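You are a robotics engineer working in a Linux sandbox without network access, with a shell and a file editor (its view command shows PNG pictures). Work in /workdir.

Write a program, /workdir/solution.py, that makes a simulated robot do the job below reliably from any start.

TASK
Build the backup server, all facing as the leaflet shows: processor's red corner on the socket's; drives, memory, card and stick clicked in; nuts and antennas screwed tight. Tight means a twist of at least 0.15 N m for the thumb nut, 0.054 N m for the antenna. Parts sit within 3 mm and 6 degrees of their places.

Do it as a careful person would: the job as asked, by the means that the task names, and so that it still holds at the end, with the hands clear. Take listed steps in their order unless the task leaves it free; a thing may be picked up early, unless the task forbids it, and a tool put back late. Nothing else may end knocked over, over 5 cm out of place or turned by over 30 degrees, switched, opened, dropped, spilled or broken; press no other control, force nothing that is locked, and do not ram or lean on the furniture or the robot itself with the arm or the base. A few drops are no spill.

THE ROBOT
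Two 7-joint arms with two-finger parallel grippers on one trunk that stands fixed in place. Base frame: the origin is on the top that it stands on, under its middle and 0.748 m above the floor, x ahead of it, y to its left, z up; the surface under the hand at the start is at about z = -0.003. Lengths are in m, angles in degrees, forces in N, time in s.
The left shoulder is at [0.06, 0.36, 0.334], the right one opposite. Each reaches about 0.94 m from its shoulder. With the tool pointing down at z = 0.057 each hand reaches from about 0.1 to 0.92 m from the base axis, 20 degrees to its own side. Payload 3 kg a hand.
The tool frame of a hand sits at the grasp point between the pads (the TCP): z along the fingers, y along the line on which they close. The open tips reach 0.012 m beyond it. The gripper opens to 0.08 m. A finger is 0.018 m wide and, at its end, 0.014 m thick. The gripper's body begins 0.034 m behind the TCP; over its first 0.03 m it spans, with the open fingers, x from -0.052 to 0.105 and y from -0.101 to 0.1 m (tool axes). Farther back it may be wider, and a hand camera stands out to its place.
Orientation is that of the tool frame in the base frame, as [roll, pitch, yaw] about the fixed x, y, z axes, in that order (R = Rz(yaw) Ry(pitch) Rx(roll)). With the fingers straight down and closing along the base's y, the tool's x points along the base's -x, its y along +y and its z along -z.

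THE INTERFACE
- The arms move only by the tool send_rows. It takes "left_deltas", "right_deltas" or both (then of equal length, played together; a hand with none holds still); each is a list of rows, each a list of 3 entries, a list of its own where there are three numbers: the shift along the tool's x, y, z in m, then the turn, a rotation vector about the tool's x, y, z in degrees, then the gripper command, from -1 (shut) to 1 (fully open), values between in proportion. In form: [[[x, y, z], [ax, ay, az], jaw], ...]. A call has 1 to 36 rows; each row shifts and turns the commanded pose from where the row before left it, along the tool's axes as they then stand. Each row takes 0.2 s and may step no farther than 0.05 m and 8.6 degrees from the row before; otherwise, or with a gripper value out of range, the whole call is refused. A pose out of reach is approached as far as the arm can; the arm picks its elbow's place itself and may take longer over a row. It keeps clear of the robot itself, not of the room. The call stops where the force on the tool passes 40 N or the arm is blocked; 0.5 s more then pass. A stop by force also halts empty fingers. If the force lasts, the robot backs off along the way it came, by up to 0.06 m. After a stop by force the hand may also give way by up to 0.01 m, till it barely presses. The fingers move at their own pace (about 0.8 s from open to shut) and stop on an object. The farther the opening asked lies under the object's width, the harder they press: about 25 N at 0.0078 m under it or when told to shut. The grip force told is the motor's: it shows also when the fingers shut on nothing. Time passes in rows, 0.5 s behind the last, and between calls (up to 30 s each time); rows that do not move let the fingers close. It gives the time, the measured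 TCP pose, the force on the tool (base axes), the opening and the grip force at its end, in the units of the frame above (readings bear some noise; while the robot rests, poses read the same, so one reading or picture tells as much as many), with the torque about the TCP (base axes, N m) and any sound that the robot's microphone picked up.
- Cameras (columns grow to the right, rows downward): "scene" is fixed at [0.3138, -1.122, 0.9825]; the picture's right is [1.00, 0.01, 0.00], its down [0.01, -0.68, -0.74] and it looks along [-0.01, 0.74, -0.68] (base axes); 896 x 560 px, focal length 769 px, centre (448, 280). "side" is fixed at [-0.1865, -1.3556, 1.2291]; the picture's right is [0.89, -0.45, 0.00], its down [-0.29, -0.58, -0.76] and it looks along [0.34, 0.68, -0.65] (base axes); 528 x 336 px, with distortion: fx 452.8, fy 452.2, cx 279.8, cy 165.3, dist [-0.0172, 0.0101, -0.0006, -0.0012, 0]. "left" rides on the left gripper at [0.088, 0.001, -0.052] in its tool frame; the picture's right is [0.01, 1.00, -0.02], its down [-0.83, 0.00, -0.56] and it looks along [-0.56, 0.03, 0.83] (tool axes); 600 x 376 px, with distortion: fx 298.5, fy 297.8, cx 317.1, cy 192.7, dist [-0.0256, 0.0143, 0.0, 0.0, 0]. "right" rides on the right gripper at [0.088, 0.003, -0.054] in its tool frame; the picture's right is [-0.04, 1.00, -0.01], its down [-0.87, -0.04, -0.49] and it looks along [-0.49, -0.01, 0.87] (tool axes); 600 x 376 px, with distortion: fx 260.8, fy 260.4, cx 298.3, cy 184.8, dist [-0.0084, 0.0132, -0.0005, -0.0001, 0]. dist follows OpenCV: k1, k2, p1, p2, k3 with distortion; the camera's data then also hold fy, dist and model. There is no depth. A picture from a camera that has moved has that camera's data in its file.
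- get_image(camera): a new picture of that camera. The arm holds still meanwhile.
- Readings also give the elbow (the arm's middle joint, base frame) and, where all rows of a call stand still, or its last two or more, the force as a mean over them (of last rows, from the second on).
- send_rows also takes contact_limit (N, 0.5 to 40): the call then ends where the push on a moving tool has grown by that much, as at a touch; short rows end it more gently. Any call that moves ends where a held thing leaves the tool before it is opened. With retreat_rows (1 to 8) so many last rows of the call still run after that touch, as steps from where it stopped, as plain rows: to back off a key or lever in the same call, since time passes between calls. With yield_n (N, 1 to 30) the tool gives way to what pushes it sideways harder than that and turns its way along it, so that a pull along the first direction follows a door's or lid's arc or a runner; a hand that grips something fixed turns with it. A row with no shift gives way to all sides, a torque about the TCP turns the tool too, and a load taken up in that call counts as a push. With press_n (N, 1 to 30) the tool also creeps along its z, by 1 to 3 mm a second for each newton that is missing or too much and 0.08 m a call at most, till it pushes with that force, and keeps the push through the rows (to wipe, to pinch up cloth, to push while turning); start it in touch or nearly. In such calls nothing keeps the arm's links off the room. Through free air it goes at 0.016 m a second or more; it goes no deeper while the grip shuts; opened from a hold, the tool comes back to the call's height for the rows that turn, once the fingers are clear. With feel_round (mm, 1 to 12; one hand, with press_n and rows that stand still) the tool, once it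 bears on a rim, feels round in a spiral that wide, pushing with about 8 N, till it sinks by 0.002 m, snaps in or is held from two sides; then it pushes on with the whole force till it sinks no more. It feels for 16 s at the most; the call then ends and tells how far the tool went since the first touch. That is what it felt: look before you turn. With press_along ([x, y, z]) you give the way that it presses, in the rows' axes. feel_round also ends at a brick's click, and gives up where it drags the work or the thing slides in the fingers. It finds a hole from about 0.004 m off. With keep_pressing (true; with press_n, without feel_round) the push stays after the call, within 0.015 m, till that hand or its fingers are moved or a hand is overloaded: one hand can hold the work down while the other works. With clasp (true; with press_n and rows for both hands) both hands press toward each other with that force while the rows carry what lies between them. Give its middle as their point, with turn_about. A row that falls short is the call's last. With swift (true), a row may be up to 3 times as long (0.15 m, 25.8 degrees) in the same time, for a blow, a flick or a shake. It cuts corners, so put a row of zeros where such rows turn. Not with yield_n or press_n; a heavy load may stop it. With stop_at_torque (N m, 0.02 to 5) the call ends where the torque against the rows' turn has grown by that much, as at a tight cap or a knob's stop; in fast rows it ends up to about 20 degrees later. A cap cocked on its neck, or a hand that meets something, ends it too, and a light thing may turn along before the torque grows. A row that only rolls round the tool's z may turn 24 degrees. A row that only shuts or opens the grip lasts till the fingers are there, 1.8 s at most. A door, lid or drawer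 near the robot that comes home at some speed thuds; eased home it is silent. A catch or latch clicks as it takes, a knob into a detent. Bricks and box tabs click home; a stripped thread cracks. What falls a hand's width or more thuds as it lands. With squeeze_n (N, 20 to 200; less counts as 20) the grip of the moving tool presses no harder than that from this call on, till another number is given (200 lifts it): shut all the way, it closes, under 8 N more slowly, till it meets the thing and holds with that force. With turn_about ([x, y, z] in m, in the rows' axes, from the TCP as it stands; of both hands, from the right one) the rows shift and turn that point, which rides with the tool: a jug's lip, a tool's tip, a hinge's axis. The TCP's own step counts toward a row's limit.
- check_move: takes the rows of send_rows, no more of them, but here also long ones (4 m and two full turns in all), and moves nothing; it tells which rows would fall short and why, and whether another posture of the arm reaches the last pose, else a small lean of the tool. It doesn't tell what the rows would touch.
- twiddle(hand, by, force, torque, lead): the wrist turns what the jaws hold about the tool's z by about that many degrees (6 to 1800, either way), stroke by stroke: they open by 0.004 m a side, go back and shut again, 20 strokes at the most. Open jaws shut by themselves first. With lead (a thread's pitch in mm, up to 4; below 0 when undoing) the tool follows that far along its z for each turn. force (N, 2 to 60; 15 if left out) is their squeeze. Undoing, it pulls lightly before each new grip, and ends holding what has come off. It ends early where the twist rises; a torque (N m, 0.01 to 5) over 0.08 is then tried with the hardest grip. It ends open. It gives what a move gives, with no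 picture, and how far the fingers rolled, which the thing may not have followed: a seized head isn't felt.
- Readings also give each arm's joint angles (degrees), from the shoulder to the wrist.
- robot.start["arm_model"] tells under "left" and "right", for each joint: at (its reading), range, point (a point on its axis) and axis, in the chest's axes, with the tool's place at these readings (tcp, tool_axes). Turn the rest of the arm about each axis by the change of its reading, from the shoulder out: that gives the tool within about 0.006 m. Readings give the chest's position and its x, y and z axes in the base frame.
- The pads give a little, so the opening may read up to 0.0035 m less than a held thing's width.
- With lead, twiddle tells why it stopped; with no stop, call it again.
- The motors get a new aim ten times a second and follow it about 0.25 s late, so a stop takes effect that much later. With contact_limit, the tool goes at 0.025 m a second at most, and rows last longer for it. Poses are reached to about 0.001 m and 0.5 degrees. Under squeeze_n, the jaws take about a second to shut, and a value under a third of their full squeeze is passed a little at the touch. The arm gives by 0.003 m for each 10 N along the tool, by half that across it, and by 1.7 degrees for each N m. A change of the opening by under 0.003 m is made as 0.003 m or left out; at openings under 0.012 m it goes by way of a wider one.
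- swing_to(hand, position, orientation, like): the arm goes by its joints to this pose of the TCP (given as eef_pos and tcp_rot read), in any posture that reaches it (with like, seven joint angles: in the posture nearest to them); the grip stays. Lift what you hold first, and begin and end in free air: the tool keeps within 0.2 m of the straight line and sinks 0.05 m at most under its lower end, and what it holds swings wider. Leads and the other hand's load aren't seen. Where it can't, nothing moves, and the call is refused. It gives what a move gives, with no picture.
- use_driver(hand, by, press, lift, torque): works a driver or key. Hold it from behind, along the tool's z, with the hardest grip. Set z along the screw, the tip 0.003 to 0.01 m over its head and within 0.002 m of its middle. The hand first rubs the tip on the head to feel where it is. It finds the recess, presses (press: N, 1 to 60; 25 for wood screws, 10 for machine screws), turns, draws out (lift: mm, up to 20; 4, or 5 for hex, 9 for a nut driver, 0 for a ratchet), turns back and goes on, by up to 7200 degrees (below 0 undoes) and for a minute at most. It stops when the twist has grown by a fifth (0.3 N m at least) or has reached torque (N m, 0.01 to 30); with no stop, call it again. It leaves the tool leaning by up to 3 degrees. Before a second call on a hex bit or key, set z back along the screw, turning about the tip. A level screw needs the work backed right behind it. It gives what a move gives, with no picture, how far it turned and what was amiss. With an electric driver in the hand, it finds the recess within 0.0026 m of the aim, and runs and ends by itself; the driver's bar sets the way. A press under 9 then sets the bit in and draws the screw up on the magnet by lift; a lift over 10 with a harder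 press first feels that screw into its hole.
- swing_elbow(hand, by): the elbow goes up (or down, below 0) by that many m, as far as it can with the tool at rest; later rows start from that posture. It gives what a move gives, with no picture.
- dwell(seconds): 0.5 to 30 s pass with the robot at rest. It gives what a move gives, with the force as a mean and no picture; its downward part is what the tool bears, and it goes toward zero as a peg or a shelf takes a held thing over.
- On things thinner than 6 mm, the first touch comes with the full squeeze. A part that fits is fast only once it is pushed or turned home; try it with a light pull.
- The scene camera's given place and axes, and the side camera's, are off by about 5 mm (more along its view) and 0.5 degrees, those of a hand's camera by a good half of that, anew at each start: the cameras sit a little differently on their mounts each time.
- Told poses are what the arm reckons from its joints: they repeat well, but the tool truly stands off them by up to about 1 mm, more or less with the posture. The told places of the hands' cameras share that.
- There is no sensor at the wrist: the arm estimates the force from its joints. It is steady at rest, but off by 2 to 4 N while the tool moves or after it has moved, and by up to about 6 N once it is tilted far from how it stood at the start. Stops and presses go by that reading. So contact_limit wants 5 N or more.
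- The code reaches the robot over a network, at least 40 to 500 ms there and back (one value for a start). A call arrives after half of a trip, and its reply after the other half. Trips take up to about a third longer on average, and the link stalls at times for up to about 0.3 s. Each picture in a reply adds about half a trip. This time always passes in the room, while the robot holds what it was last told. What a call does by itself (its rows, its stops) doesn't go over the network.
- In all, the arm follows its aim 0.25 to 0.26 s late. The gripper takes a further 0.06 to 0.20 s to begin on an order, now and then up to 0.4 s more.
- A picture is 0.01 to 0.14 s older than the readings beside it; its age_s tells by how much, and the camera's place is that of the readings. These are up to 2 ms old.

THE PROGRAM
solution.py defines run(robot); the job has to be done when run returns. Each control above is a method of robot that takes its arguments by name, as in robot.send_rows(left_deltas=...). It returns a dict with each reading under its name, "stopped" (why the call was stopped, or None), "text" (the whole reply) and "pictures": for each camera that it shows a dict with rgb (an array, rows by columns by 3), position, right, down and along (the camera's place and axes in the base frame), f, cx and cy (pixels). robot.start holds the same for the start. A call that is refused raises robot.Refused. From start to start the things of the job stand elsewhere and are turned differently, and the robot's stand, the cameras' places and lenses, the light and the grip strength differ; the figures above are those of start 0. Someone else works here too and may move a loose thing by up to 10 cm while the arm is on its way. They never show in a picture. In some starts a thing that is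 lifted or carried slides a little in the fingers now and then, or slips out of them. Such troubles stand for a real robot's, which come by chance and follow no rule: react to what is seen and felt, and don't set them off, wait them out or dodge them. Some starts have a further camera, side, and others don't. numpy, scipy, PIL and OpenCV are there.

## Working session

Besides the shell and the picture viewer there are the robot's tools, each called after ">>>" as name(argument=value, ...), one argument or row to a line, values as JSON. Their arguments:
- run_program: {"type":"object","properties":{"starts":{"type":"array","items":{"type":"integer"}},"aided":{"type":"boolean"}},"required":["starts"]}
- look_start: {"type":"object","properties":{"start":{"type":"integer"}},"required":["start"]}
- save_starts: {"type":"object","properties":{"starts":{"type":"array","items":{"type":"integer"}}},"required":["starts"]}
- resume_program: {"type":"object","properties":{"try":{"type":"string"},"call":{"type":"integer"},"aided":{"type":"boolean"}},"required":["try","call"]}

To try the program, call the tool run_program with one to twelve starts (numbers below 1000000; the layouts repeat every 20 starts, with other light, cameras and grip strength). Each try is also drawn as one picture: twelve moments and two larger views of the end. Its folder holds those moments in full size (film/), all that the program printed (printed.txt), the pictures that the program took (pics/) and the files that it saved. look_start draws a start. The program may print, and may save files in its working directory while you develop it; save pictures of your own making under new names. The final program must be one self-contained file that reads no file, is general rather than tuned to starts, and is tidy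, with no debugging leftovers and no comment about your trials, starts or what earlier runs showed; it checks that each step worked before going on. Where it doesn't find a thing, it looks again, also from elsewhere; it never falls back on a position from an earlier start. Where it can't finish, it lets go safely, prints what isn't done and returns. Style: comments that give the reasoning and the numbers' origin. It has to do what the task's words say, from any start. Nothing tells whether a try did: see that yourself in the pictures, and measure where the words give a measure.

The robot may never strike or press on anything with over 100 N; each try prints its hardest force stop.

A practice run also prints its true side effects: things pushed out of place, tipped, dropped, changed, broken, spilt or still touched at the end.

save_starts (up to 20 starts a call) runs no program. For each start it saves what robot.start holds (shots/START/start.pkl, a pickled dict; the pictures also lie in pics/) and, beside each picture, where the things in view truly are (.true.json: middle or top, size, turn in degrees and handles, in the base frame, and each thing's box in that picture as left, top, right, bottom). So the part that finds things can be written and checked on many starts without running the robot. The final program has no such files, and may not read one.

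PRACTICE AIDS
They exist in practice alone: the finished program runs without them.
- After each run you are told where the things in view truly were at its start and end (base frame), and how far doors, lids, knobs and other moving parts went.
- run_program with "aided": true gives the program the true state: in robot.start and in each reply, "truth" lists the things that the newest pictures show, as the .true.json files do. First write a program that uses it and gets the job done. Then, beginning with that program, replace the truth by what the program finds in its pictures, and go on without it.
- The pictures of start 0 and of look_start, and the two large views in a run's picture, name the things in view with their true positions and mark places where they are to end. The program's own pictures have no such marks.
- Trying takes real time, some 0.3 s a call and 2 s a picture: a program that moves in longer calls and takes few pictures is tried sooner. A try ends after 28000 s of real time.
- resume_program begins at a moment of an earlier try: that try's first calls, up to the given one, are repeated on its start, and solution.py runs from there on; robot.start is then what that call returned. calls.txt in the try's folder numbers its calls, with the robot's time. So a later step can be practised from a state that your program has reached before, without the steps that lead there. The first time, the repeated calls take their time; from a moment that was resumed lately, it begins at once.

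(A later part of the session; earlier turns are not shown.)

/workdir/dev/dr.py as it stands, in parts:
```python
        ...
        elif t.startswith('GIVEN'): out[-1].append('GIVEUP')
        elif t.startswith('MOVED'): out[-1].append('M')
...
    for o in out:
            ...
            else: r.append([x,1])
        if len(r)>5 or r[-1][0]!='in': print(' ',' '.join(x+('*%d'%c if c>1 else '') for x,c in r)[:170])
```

>>> run_program(
  starts=[142,143,144,145,147,151,155,158],
  aided=true,
)

```text
start 142: the program ran to its end; ended at 3303 s after 2014 calls; force stops 1, the hardest at 67 N; side effects: none; picture: runs/038_start142/film.png
truly, at the start (base frame, m): backup server middle [0.259, 0.06, 0.037], turned 0.0 degrees; processor middle [0.336, 0.231, 0.017], turned 1.0 degrees; heat sink middle [0.398, 0.361, 0.019], turned -89.0 degrees; cooling fan middle [0.484, 0.362, 0.012], turned -89.0 degrees; hard drive middle [0.237, -0.266, 0.054], turned -2.0 degrees; hard drive middle [0.285, -0.267, 0.054], turned -2.0 degrees; hard drive middle [0.333, -0.269, 0.054], turned -2.0 degrees; hard drive middle [0.381, -0.271, 0.054], turned -2.0 degrees; memory module middle [0.284, 0.374, 0.021], turned 87.0 degrees; memory module middle [0.329, 0.365, 0.021], turned 90.0 degrees; network card middle [0.236, -0.386, 0.029], turned 178.0 degrees; boot stick middle [0.321, -0.385, 0.031], turned 72.0 degrees; thumb nut middle [0.41, 0.219, 0.014], turned -160.0 degrees; antenna middle [0.428, -0.282, 0.054], turned 101.0 degrees; thumb nut middle [0.475, 0.151, 0.006], turned -122.0 degrees; antenna middle [0.449, -0.369, 0.054], turned 178.0 degrees
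truly, at the end (base frame, m): backup server middle [0.242, 0.067, 0.037], turned 1.0 degrees; processor middle [0.16, 0.03, 0.025], turned 14.0 degrees; heat sink middle [0.165, 0.03, 0.041], turned 1.0 degrees; cooling fan middle [0.163, 0.03, 0.06], turned 1.0 degrees; hard drive middle [0.237, -0.265, 0.054], turned -2.0 degrees; hard drive middle [0.285, -0.267, 0.054], turned -2.0 degrees; hard drive middle [0.333, -0.268, 0.054], turned -2.0 degrees; hard drive middle [0.381, -0.27, 0.054], turned -2.0 degrees; memory module middle [0.273, -0.124, 0.0], turned -45.0 degrees; memory module middle [0.162, 0.088, 0.034], turned 1.0 degrees; network card middle [0.487, 0.535, 0.001], turned 61.0 degrees; boot stick middle [0.321, -0.385, 0.031], turned 71.0 degrees; thumb nut middle [0.404, 0.23, 0.014], turned 178.0 degrees; antenna middle [0.428, -0.282, 0.054], turned 101.0 degrees; thumb nut middle [0.475, 0.151, 0.006], turned -122.0 degrees; antenna middle [0.449, -0.369, 0.054], turned 178.0 degrees
TIME UP

start 143: the program ran to its end; ended at 3310 s after 1750 calls; force stops 2, the hardest at 40 N; side effects: server drive1 is still touched; picture: runs/038_start143/film.png
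truly, at the start (base frame, m): backup server middle [0.297, -0.071, 0.03], turned -26.0 degrees; coin cell middle [0.222, 0.245, 0.009], turned 176.0 degrees; processor middle [0.299, 0.206, 0.01], turned 173.0 degrees; heat sink middle [0.357, 0.335, 0.012], turned -89.0 degrees; cooling fan middle [0.444, 0.336, 0.005], turned -89.0 degrees; hard drive middle [0.241, -0.289, 0.047], turned 0.0 degrees; hard drive middle [0.289, -0.289, 0.047], turned 0.0 degrees; hard drive middle [0.337, -0.289, 0.047], turned 0.0 degrees; hard drive middle [0.385, -0.289, 0.047], turned 0.0 degrees; memory module middle [0.246, 0.323, 0.014], turned 90.0 degrees; memory module middle [0.292, 0.349, 0.014], turned 95.0 degrees; network card middle [0.244, -0.409, 0.022], turned -180.0 degrees; boot stick middle [0.322, -0.41, 0.024], turned -112.0 degrees; thumb nut middle [0.441, 0.151, -0.001], turned 116.0 degrees; antenna middle [0.458, -0.298, 0.047], turned -68.0 degrees; thumb nut middle [0.375, 0.189, 0.007], turned 172.0 degrees
truly, at the end (base frame, m): backup server middle [0.297, -0.07, 0.03], turned -26.0 degrees; coin cell middle [0.265, -0.107, 0.021], turned 154.0 degrees; processor middle [0.21, -0.065, 0.016], turned -27.0 degrees; heat sink middle [0.209, -0.066, 0.032], turned -26.0 degrees; cooling fan middle [0.21, -0.065, 0.051], turned -26.0 degrees; hard drive middle [0.397, -0.124, 0.06], turned -26.0 degrees; hard drive middle [0.372, -0.112, 0.195], turned -27.0 degrees; hard drive middle [0.337, -0.288, 0.047], turned 0.0 degrees; hard drive middle [0.385, -0.288, 0.047], turned 0.0 degrees; memory module middle [0.248, 0.012, 0.028], turned 153.0 degrees; memory module middle [0.235, -0.014, 0.027], turned -27.0 degrees; network card middle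 [0.305, -0.031, 0.035], turned -27.0 degrees; boot stick middle [0.346, -0.41, 0.003], turned -90.0 degrees; thumb nut middle [0.241, -0.081, 0.07], turned 40.0 degrees; antenna middle [0.357, -0.027, 0.072], turned -24.0 degrees; thumb nut middle [0.179, -0.05, 0.07], turned 85.0 degrees
TIME UP

start 144: the program ran to its end; ended at 3303 s after 2015 calls; force stops 0; side effects: server nut0 is still touched; picture: runs/038_start144/film.png
truly, at the start (base frame, m): backup server middle [0.305, -0.003, 0.037], turned -120.0 degrees; coin cell middle [0.234, 0.271, 0.016], turned -179.0 degrees; processor middle [0.295, 0.237, 0.018], turned 8.0 degrees; heat sink middle [0.353, 0.362, 0.02], turned -89.0 degrees; cooling fan middle [0.437, 0.364, 0.013], turned -89.0 degrees; hard drive middle [0.243, -0.258, 0.054], turned 0.0 degrees; hard drive middle [0.289, -0.258, 0.054], turned 0.0 degrees; hard drive middle [0.319, -0.263, 0.054], turned -3.0 degrees; hard drive middle [0.361, -0.263, 0.054], turned 14.0 degrees; memory module middle [0.243, 0.353, 0.022], turned 85.0 degrees; memory module middle [0.302, 0.366, 0.022], turned 98.0 degrees; network card middle [0.247, -0.374, 0.029], turned -180.0 degrees; boot stick middle [0.32, -0.383, 0.031], turned 80.0 degrees; thumb nut middle [0.342, 0.243, 0.015], turned 17.0 degrees; antenna middle [0.448, -0.286, 0.054], turned -17.0 degrees; thumb nut middle [0.451, 0.231, 0.015], turned -147.0 degrees
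truly, at the end (base frame, m): backup server middle [0.32, 0.016, 0.037], turned -121.0 degrees; coin cell middle [0.242, 0.273, 0.015], turned 1.0 degrees; processor middle [0.331, 0.1, 0.024], turned -121.0 degrees; heat sink middle [0.332, 0.099, 0.039], turned -121.0 degrees; cooling fan middle [0.332, 0.1, 0.058], turned -121.0 degrees; hard drive middle [0.259, -0.075, 0.066], turned -121.0 degrees; hard drive middle [0.289, -0.258, 0.054], turned 0.0 degrees; hard drive middle [0.319, -0.263, 0.054], turned -3.0 degrees; hard drive middle [0.361, -0.263, 0.054], turned 14.0 degrees; memory module middle [0.403, 0.056, 0.034], turned -121.0 degrees; memory module middle [0.465, 0.612, 0.001], turned 177.0 degrees; network card middle [0.357, 0.006, 0.042], turned -121.0 degrees; boot stick middle [0.32, -0.383, 0.031], turned 80.0 degrees; thumb nut middle [0.314, 0.071, 0.076], turned 27.0 degrees; antenna middle [0.448, -0.286, 0.054], turned -17.0 degrees; thumb nut middle [0.349, 0.128, 0.076], turned -179.0 degrees
TIME UP

start 145: the program ran to its end; ended at 3301 s after 1660 calls; force stops 4, the hardest at 80 N; side effects: server fan is still touched; picture: runs/038_start145/film.png
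truly, at the start (base frame, m): backup server middle [0.335, -0.009, 0.028], turned 175.0 degrees; coin cell middle [0.266, 0.206, 0.007], turned -15.0 degrees; processor middle [0.307, 0.156, 0.009], turned -165.0 degrees; heat sink middle [0.384, 0.274, 0.011], turned -97.0 degrees; cooling fan middle [0.468, 0.265, 0.003], turned -97.0 degrees; hard drive middle [0.217, -0.336, 0.044], turned -4.0 degrees; hard drive middle [0.263, -0.339, 0.044], turned -4.0 degrees; hard drive middle [0.31, -0.342, 0.044], turned -4.0 degrees; hard drive middle [0.356, -0.345, 0.044], turned -4.0 degrees; memory module middle [0.25, 0.308, 0.013], turned 83.0 degrees; memory module middle [0.296, 0.299, 0.013], turned 92.0 degrees; network card middle [0.212, -0.452, 0.02], turned 176.0 degrees; boot stick middle [0.295, -0.439, 0.022], turned 76.0 degrees; thumb nut middle [0.362, 0.143, 0.005], turned 144.0 degrees; antenna middle [0.446, -0.349, 0.044], turned 127.0 degrees; thumb nut middle [0.385, 0.109, 0.005], turned -51.0 degrees
truly, at the end (base frame, m): backup server middle [0.351, 0.007, 0.028], turned 156.0 degrees; processor middle [0.452, 0.041, 0.011], turned -3.0 degrees; heat sink middle [0.435, 0.005, 0.03], turned -24.0 degrees; cooling fan middle [0.496, 0.291, 0.004], turned -100.0 degrees; hard drive middle [0.216, -0.335, 0.044], turned -4.0 degrees; hard drive middle [0.263, -0.338, 0.044], turned -4.0 degrees; hard drive middle [0.309, -0.342, 0.044], turned -4.0 degrees; hard drive middle [0.356, -0.345, 0.044], turned -5.0 degrees; memory module middle [0.401, -0.07, 0.025], turned -24.0 degrees; memory module middle [0.37, 0.005, 0.014], turned -58.0 degrees; network card middle [0.346, -0.032, 0.032], turned 157.0 degrees; boot stick middle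 [0.295, -0.439, 0.022], turned 76.0 degrees; thumb nut middle [0.363, 0.155, 0.005], turned 141.0 degrees; antenna middle [0.445, -0.35, 0.044], turned 127.0 degrees; thumb nut middle [0.384, 0.121, 0.005], turned -55.0 degrees; antenna middle [0.419, -0.442, 0.044], turned 176.0 degrees
TIME UP

start 147: the program ran to its end; ended at 3323 s after 1739 calls; force stops 32, the hardest at 61 N; side effects: none; picture: runs/038_start147/film.png
truly, at the start (base frame, m): backup server middle [0.31, 0.006, 0.037], turned -99.0 degrees; coin cell middle [0.274, 0.273, 0.013], turned -4.0 degrees; processor middle [0.334, 0.233, 0.015], turned 14.0 degrees; heat sink middle [0.405, 0.369, 0.017], turned -93.0 degrees; cooling fan middle [0.499, 0.365, 0.009], turned -93.0 degrees; hard drive middle [0.24, -0.247, 0.055], turned -4.0 degrees; hard drive middle [0.27, -0.271, 0.055], turned 8.0 degrees; hard drive middle [0.344, -0.255, 0.055], turned -4.0 degrees; hard drive middle [0.375, -0.252, 0.055], turned 3.0 degrees; memory module middle [0.283, 0.381, 0.019], turned 95.0 degrees; memory module middle [0.342, 0.371, 0.019], turned 87.0 degrees; network card middle [0.234, -0.378, 0.028], turned 176.0 degrees; boot stick middle [0.322, -0.387, 0.03], turned 99.0 degrees; thumb nut middle [0.463, 0.231, 0.011], turned 105.0 degrees; antenna middle [0.465, -0.248, 0.055], turned -49.0 degrees; thumb nut middle [0.436, 0.211, 0.011], turned 104.0 degrees
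truly, at the end (base frame, m): backup server middle [0.313, 0.026, 0.037], turned -100.0 degrees; coin cell middle [0.404, -0.111, -0.004], turned 170.0 degrees; processor middle [0.289, 0.117, 0.023], turned -93.0 degrees; heat sink middle [0.405, 0.369, 0.017], turned -93.0 degrees; cooling fan middle [0.291, 0.118, 0.031], turned -100.0 degrees; hard drive middle [0.287, -0.094, 0.07], turned -100.0 degrees; hard drive middle [0.27, -0.271, 0.055], turned 8.0 degrees; hard drive middle [0.344, -0.255, 0.055], turned -4.0 degrees; hard drive middle [0.375, -0.252, 0.055], turned 3.0 degrees; memory module middle [0.383, 0.102, 0.033], turned 80.0 degrees; memory module middle [0.352, 0.107, 0.033], turned 80.0 degrees; network card middle [0.355, 0.03, 0.042], turned -101.0 degrees; boot stick middle [0.322, -0.386, 0.03], turned 99.0 degrees; thumb nut middle [0.297, 0.155, 0.08], turned 110.0 degrees; antenna middle [0.336, -0.022, 0.067], turned -101.0 degrees; thumb nut middle [0.284, 0.081, 0.079], turned 178.0 degrees
While leaving off: stopped in row 5 (right hand): the force on the tool passed its limit at 48 N (the readings are from after the stop) (hand on the other arm); the commanded pose is now the measured one
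While leaving off: stopped in row 3 (right hand): the force on the tool passed its limit at 52 N (the readings are from after the stop) (hand on the other arm); the commanded pose is now the measured one
TIME UP

start 151: the program ran to its end; ended at 3305 s after 1755 calls; force stops 3, the hardest at 96 N; side effects: none; picture: runs/038_start151/film.png
truly, at the start (base frame, m): backup server middle [0.279, -0.097, 0.033], turned -26.0 degrees; coin cell middle [0.158, 0.16, 0.012], turned 11.0 degrees; processor middle [0.221, 0.136, 0.014], turned -163.0 degrees; heat sink middle [0.262, 0.269, 0.016], turned -80.0 degrees; cooling fan middle [0.345, 0.283, 0.008], turned -80.0 degrees; hard drive middle [0.203, -0.362, 0.049], turned 3.0 degrees; hard drive middle [0.244, -0.362, 0.049], turned 7.0 degrees; hard drive middle [0.317, -0.35, 0.049], turned 6.0 degrees; hard drive middle [0.384, -0.341, 0.049], turned 10.0 degrees; memory module middle [0.119, 0.245, 0.018], turned 88.0 degrees; memory module middle [0.198, 0.261, 0.018], turned 103.0 degrees; network card middle [0.24, -0.476, 0.025], turned -174.0 degrees; boot stick middle [0.314, -0.457, 0.027], turned -84.0 degrees; thumb nut middle [0.28, 0.148, 0.01], turned -75.0 degrees; antenna middle [0.418, -0.359, 0.049], turned 155.0 degrees; thumb nut middle [0.291, 0.109, 0.01], turned 148.0 degrees
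truly, at the end (base frame, m): 
TIME UP

start 155: the program ran to its end; ended at 3303 s after 1847 calls; force stops 2, the hardest at 40 N; side effects: none; picture: runs/038_start155/film.png
truly, at the start (base frame, m): backup server middle [0.303, 0.013, 0.033], turned 173.0 degrees; coin cell middle [0.289, 0.189, 0.012], turned -17.0 degrees; processor middle [0.347, 0.173, 0.013], turned 0.0 degrees; heat sink middle [0.416, 0.299, 0.015], turned -93.0 degrees; cooling fan middle [0.504, 0.295, 0.008], turned -93.0 degrees; hard drive middle [0.236, -0.318, 0.051], turned -4.0 degrees; hard drive middle [0.277, -0.32, 0.051], turned 12.0 degrees; hard drive middle [0.349, -0.317, 0.051], turned -3.0 degrees; hard drive middle [0.412, -0.322, 0.051], turned -2.0 degrees; memory module middle [0.29, 0.31, 0.017], turned 88.0 degrees; memory module middle [0.323, 0.295, 0.017], turned 103.0 degrees; network card middle [0.263, -0.427, 0.025], turned 163.0 degrees; boot stick middle [0.339, -0.432, 0.027], turned 81.0 degrees; thumb nut middle [0.393, 0.148, 0.01], turned -178.0 degrees; antenna middle [0.453, -0.309, 0.051], turned -45.0 degrees; thumb nut middle [0.466, 0.168, 0.01], turned 172.0 degrees
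truly, at the end (base frame, m): backup server middle [0.323, 0.009, 0.033], turned 174.0 degrees; coin cell middle [0.339, 0.058, 0.024], turned 175.0 degrees; processor middle [0.407, 0.037, 0.019], turned 175.0 degrees; heat sink middle [0.407, 0.036, 0.035], turned -6.0 degrees; cooling fan middle [0.407, 0.037, 0.055], turned 174.0 degrees; hard drive middle [0.209, 0.024, 0.063], turned 175.0 degrees; hard drive middle [0.236, 0.022, 0.063], turned 175.0 degrees; hard drive middle [0.263, 0.019, 0.063], turned 174.0 degrees; hard drive middle [0.29, 0.016, 0.065], turned 175.0 degrees; memory module middle [0.398, -0.051, 0.031], turned -5.0 degrees; memory module middle [0.402, -0.022, 0.031], turned -6.0 degrees; network card middle [0.33, -0.031, 0.038], turned 175.0 degrees; boot stick middle [0.341, -0.432, 0.027], turned 81.0 degrees; thumb nut middle [0.372, 0.04, 0.073], turned 77.0 degrees; antenna middle [0.432, -0.238, 0.043], turned -35.0 degrees; thumb nut middle [0.442, 0.033, 0.073], turned 170.0 degrees
TIME UP

start 158: the program ran to its end; ended at 3315 s after 1678 calls; force stops 1, the hardest at 43 N; side effects: server drive1 is still touched; picture: runs/038_start158/film.png
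truly, at the start (base frame, m): backup server middle [0.333, -0.064, 0.031], turned -178.0 degrees; processor middle [0.323, 0.163, 0.011], turned -161.0 degrees; heat sink middle [0.381, 0.297, 0.013], turned -90.0 degrees; cooling fan middle [0.469, 0.298, 0.005], turned -90.0 degrees; hard drive middle [0.243, -0.333, 0.048], turned 1.0 degrees; hard drive middle [0.308, -0.323, 0.048], turned 1.0 degrees; hard drive middle [0.357, -0.323, 0.048], turned 0.0 degrees; hard drive middle [0.383, -0.335, 0.048], turned -5.0 degrees; memory module middle [0.241, 0.277, 0.015], turned 96.0 degrees; memory module middle [0.294, 0.31, 0.015], turned 93.0 degrees; network card middle [0.263, -0.445, 0.023], turned -180.0 degrees; boot stick middle [0.344, -0.444, 0.025], turned 113.0 degrees; thumb nut middle [0.461, 0.156, 0.007], turned 138.0 degrees; antenna middle [0.476, -0.308, 0.048], turned -85.0 degrees; thumb nut middle [0.402, 0.11, 0.0], turned 59.0 degrees; antenna middle [0.479, -0.419, 0.048], turned -180.0 degrees
truly, at the end (base frame, m): backup server middle [0.334, -0.066, 0.031], turned -178.0 degrees; processor middle [0.413, -0.029, 0.017], turned -178.0 degrees; heat sink middle [0.414, -0.029, 0.033], turned -179.0 degrees; cooling fan middle [0.413, -0.028, 0.053], turned -178.0 degrees; hard drive middle [0.301, -0.064, 0.061], turned -178.0 degrees; hard drive middle [0.379, -0.016, 0.33], turned -94.0 degrees; hard drive middle [0.356, -0.323, 0.048], turned 1.0 degrees; hard drive middle [0.383, -0.335, 0.048], turned -5.0 degrees; memory module middle [0.416, -0.116, 0.028], turned 2.0 degrees; memory module middle [0.415, -0.087, 0.028], turned -178.0 degrees; network card middle [0.345, -0.105, 0.036], turned -178.0 degrees; boot stick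 middle [0.258, -0.005, 0.038], turned -178.0 degrees; thumb nut middle [0.448, -0.028, 0.07], turned 115.0 degrees; antenna middle [0.301, -0.134, 0.073], turned -54.0 degrees; thumb nut middle [0.378, -0.03, 0.07], turned 44.0 degrees; antenna middle [0.223, -0.136, 0.073], turned 172.0 degrees
TIME UP
```

```bash
cd /workdir && python3 - <<'EOF'
s=open('dev/dr.py').read()
s=s.replace("        elif t.startswith('MOVED'): out[-1].append('M')","        elif t.startswith('MOVED'): out[-1].append('M')\n        elif t.startswith('to table'): out[-1].append('T-' if 'None' in t else 'T')\n        elif 'Traceback' in t or 'File' in t: out[-1].append('CRASH')")
s=s.replace("sc=[x for x in w if re.match(r'0\\.\\d+$',x)][0]","sc=([x for x in w if re.match(r'0\\.\\d+$',x)]+['0.0'])[0]+'S'*('SEAT' in t)")
s=s.replace("        print('  ',' '.join","        if len(r)>5 or r[-1][0]!='in': print(' ',' '.join").replace("[:230]","[:170]")
open('dev/dr.py','w').write(s)
EOF
python3 dev/dr.py 038_start142 038_start143 038_start144 038_start145 038_start147 038_start151 038_start155 038_start158
```

```text
038_start142
  213 module: f.69t67 267!to its 287!the tool f.8t90 325!the tool f.79t90 HO in
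  417 module: f.63t0 in 499!fell short
  502 card: f.66t79 536!drawn into f.68t78 M f.4X 656!the tool f.74t90 M f.7t0 HO in M*2 f.61t0 f.47X HO 923!where it
  927 cell: f.55X 960!get round*2 985!drawn into f.59X 1027!fell short 1032!tool passed M f.27X f.45X 1231!get round*2 1264!drawn into f.55X 1307!get round GIVEUP 1321!draw
  1359 sink: f.62t9 in 1413!not home in 1449!not home in 1485!not home in 1521!not home in 1557!not home in 1593!not home in 1629!not home in 1665!not home in 1701!not home
  1725 fan: f.75t0 1758!get round in 1794!not home in 1830!not home in 1866!not home in 1902!not home in 1938!not home in 1974!not home in 2010!not home
038_start143
  123 processor: f.87t180 158!get round 180!the tool f.63t0 HO 246!way round HO 263!way round in
  548 card: f.73t76 T 590!to its HO in*2
  706 sink: f.57t146 775!to its 789!get round HO in
  1145 nut: f.74t0 in 1200!close on f.75t0 in
  1546 stick: f.68t90
  1588 drive: f.69t90 HO 1641!way round HO in
  1694 drive: f.72t90 HO
038_start144
  531 card: f.74t90
  717 cell: f.57X 779!where it 883!its seat*2 M f.47X 1112!close on*2 1145!drawn into f.42X M f.51X 1295!close on*2 1328!drawn into f.4X 1416!close on GIVEUP
  1442 sink: f.48t0 in 1545!not home in 1584!not home in 1620!not home in 1658!not home in 1694!not home in 1730!not home in 1790!not home in
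038_start145
  453 cell: f.61X T M f.57X 530!the tool f.57X M*2 f.65t0 f.58t0 606!tool passed M f.39X M f.42X T- 771!at it T- 772!at it T M f.41X T M f.56X T M f.35X T- 967!drawn into f
  1485 sink: f.73t0 1511!drawn into f.73t0 M f.6t0 1607!where it in 1626!drawn into f.65t0
038_start147
  122 processor: f.56St0 196!the tool
  247 module: f.72St7 in 314!tool passed in 389!not home in 425!tool passed in
  508 module: f.76t90 576!to its HO in 715!not home 729!close on f.78t90 HO in
  947 cell: f.78t90 975!drawn into f.6t90 1018!the tool f.47t90 HO 1123!tool passed*8 GIVEUP 1144!tool passed*11 GIVEUP 1171!tool passed
  1192 fan: f.64t160 T 1238!to its in 1276!not home f.41X M f.36t175 in M f.74t0
  1664 antenna: f.55X T- 1683!at it in T- 1725!at it T- 1726!at it T- 1727!at it T- 1728!at it T- 1729!at it T- 1730!at it T- 1731!at it T- 1732!at it T- 1733!at it T- 1734
038_start151
  122 processor: f.27t0 f.28t0 293!be seen f.36X T M f.32X f.3X GIVEUP
  554 module: f.78t90 HO 713!its seat HO 868!tool passed in 954!not home 998!where it in
  1155 card: f.76t89 T 1196!to its 1210!get round HO in
  1290 cell: f.55X T M f.37t0 in*2
  1487 fan: f.6t12 1516!drawn into f.63t2 1551!get round*4 1605!drawn into f.66t2 in
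  1676 nut: f.49X
038_start155
  230 module: f.58X 264!close on*2 291!drawn into f.58X 326!close on*2 361!drawn into f.59X M f.62t6 472!where it in
  521 card: f.53t11
  612 drive: f.26X f.56t54 782!to its HO in M f.57t118 878!fell short M f.59t72 926!fell short HO
  1201 drive: f.6t99 HO 1252!way round HO in T 1303!to its HO in
  1378 cell: f.57t90 T 1420!to its HO in
  1581 nut: f.61t180 1616!get round in 1656!fell short 1690!the tool f.72t0
  1810 antenna: f.6t0
038_start158
  308 module: f.72t90 M f.64t29 HO in
  432 card: f.6t126 460!drawn into f.58t125 HO in
  561 cell: f.79t90 T- 580!at it T- 581!at it T- 582!at it T- 583!at it T 596!close on T- 599!at it T- 602!at it T- 605!at it T- 608!at it T- 609!at it GIVEUP
  699 fan: f.66t174 727!fell short T M f.65t0 T 773!to its in 810!drawn into f.55t0
  1606 drive: f.59t90 T HO 1658!way round HO
```

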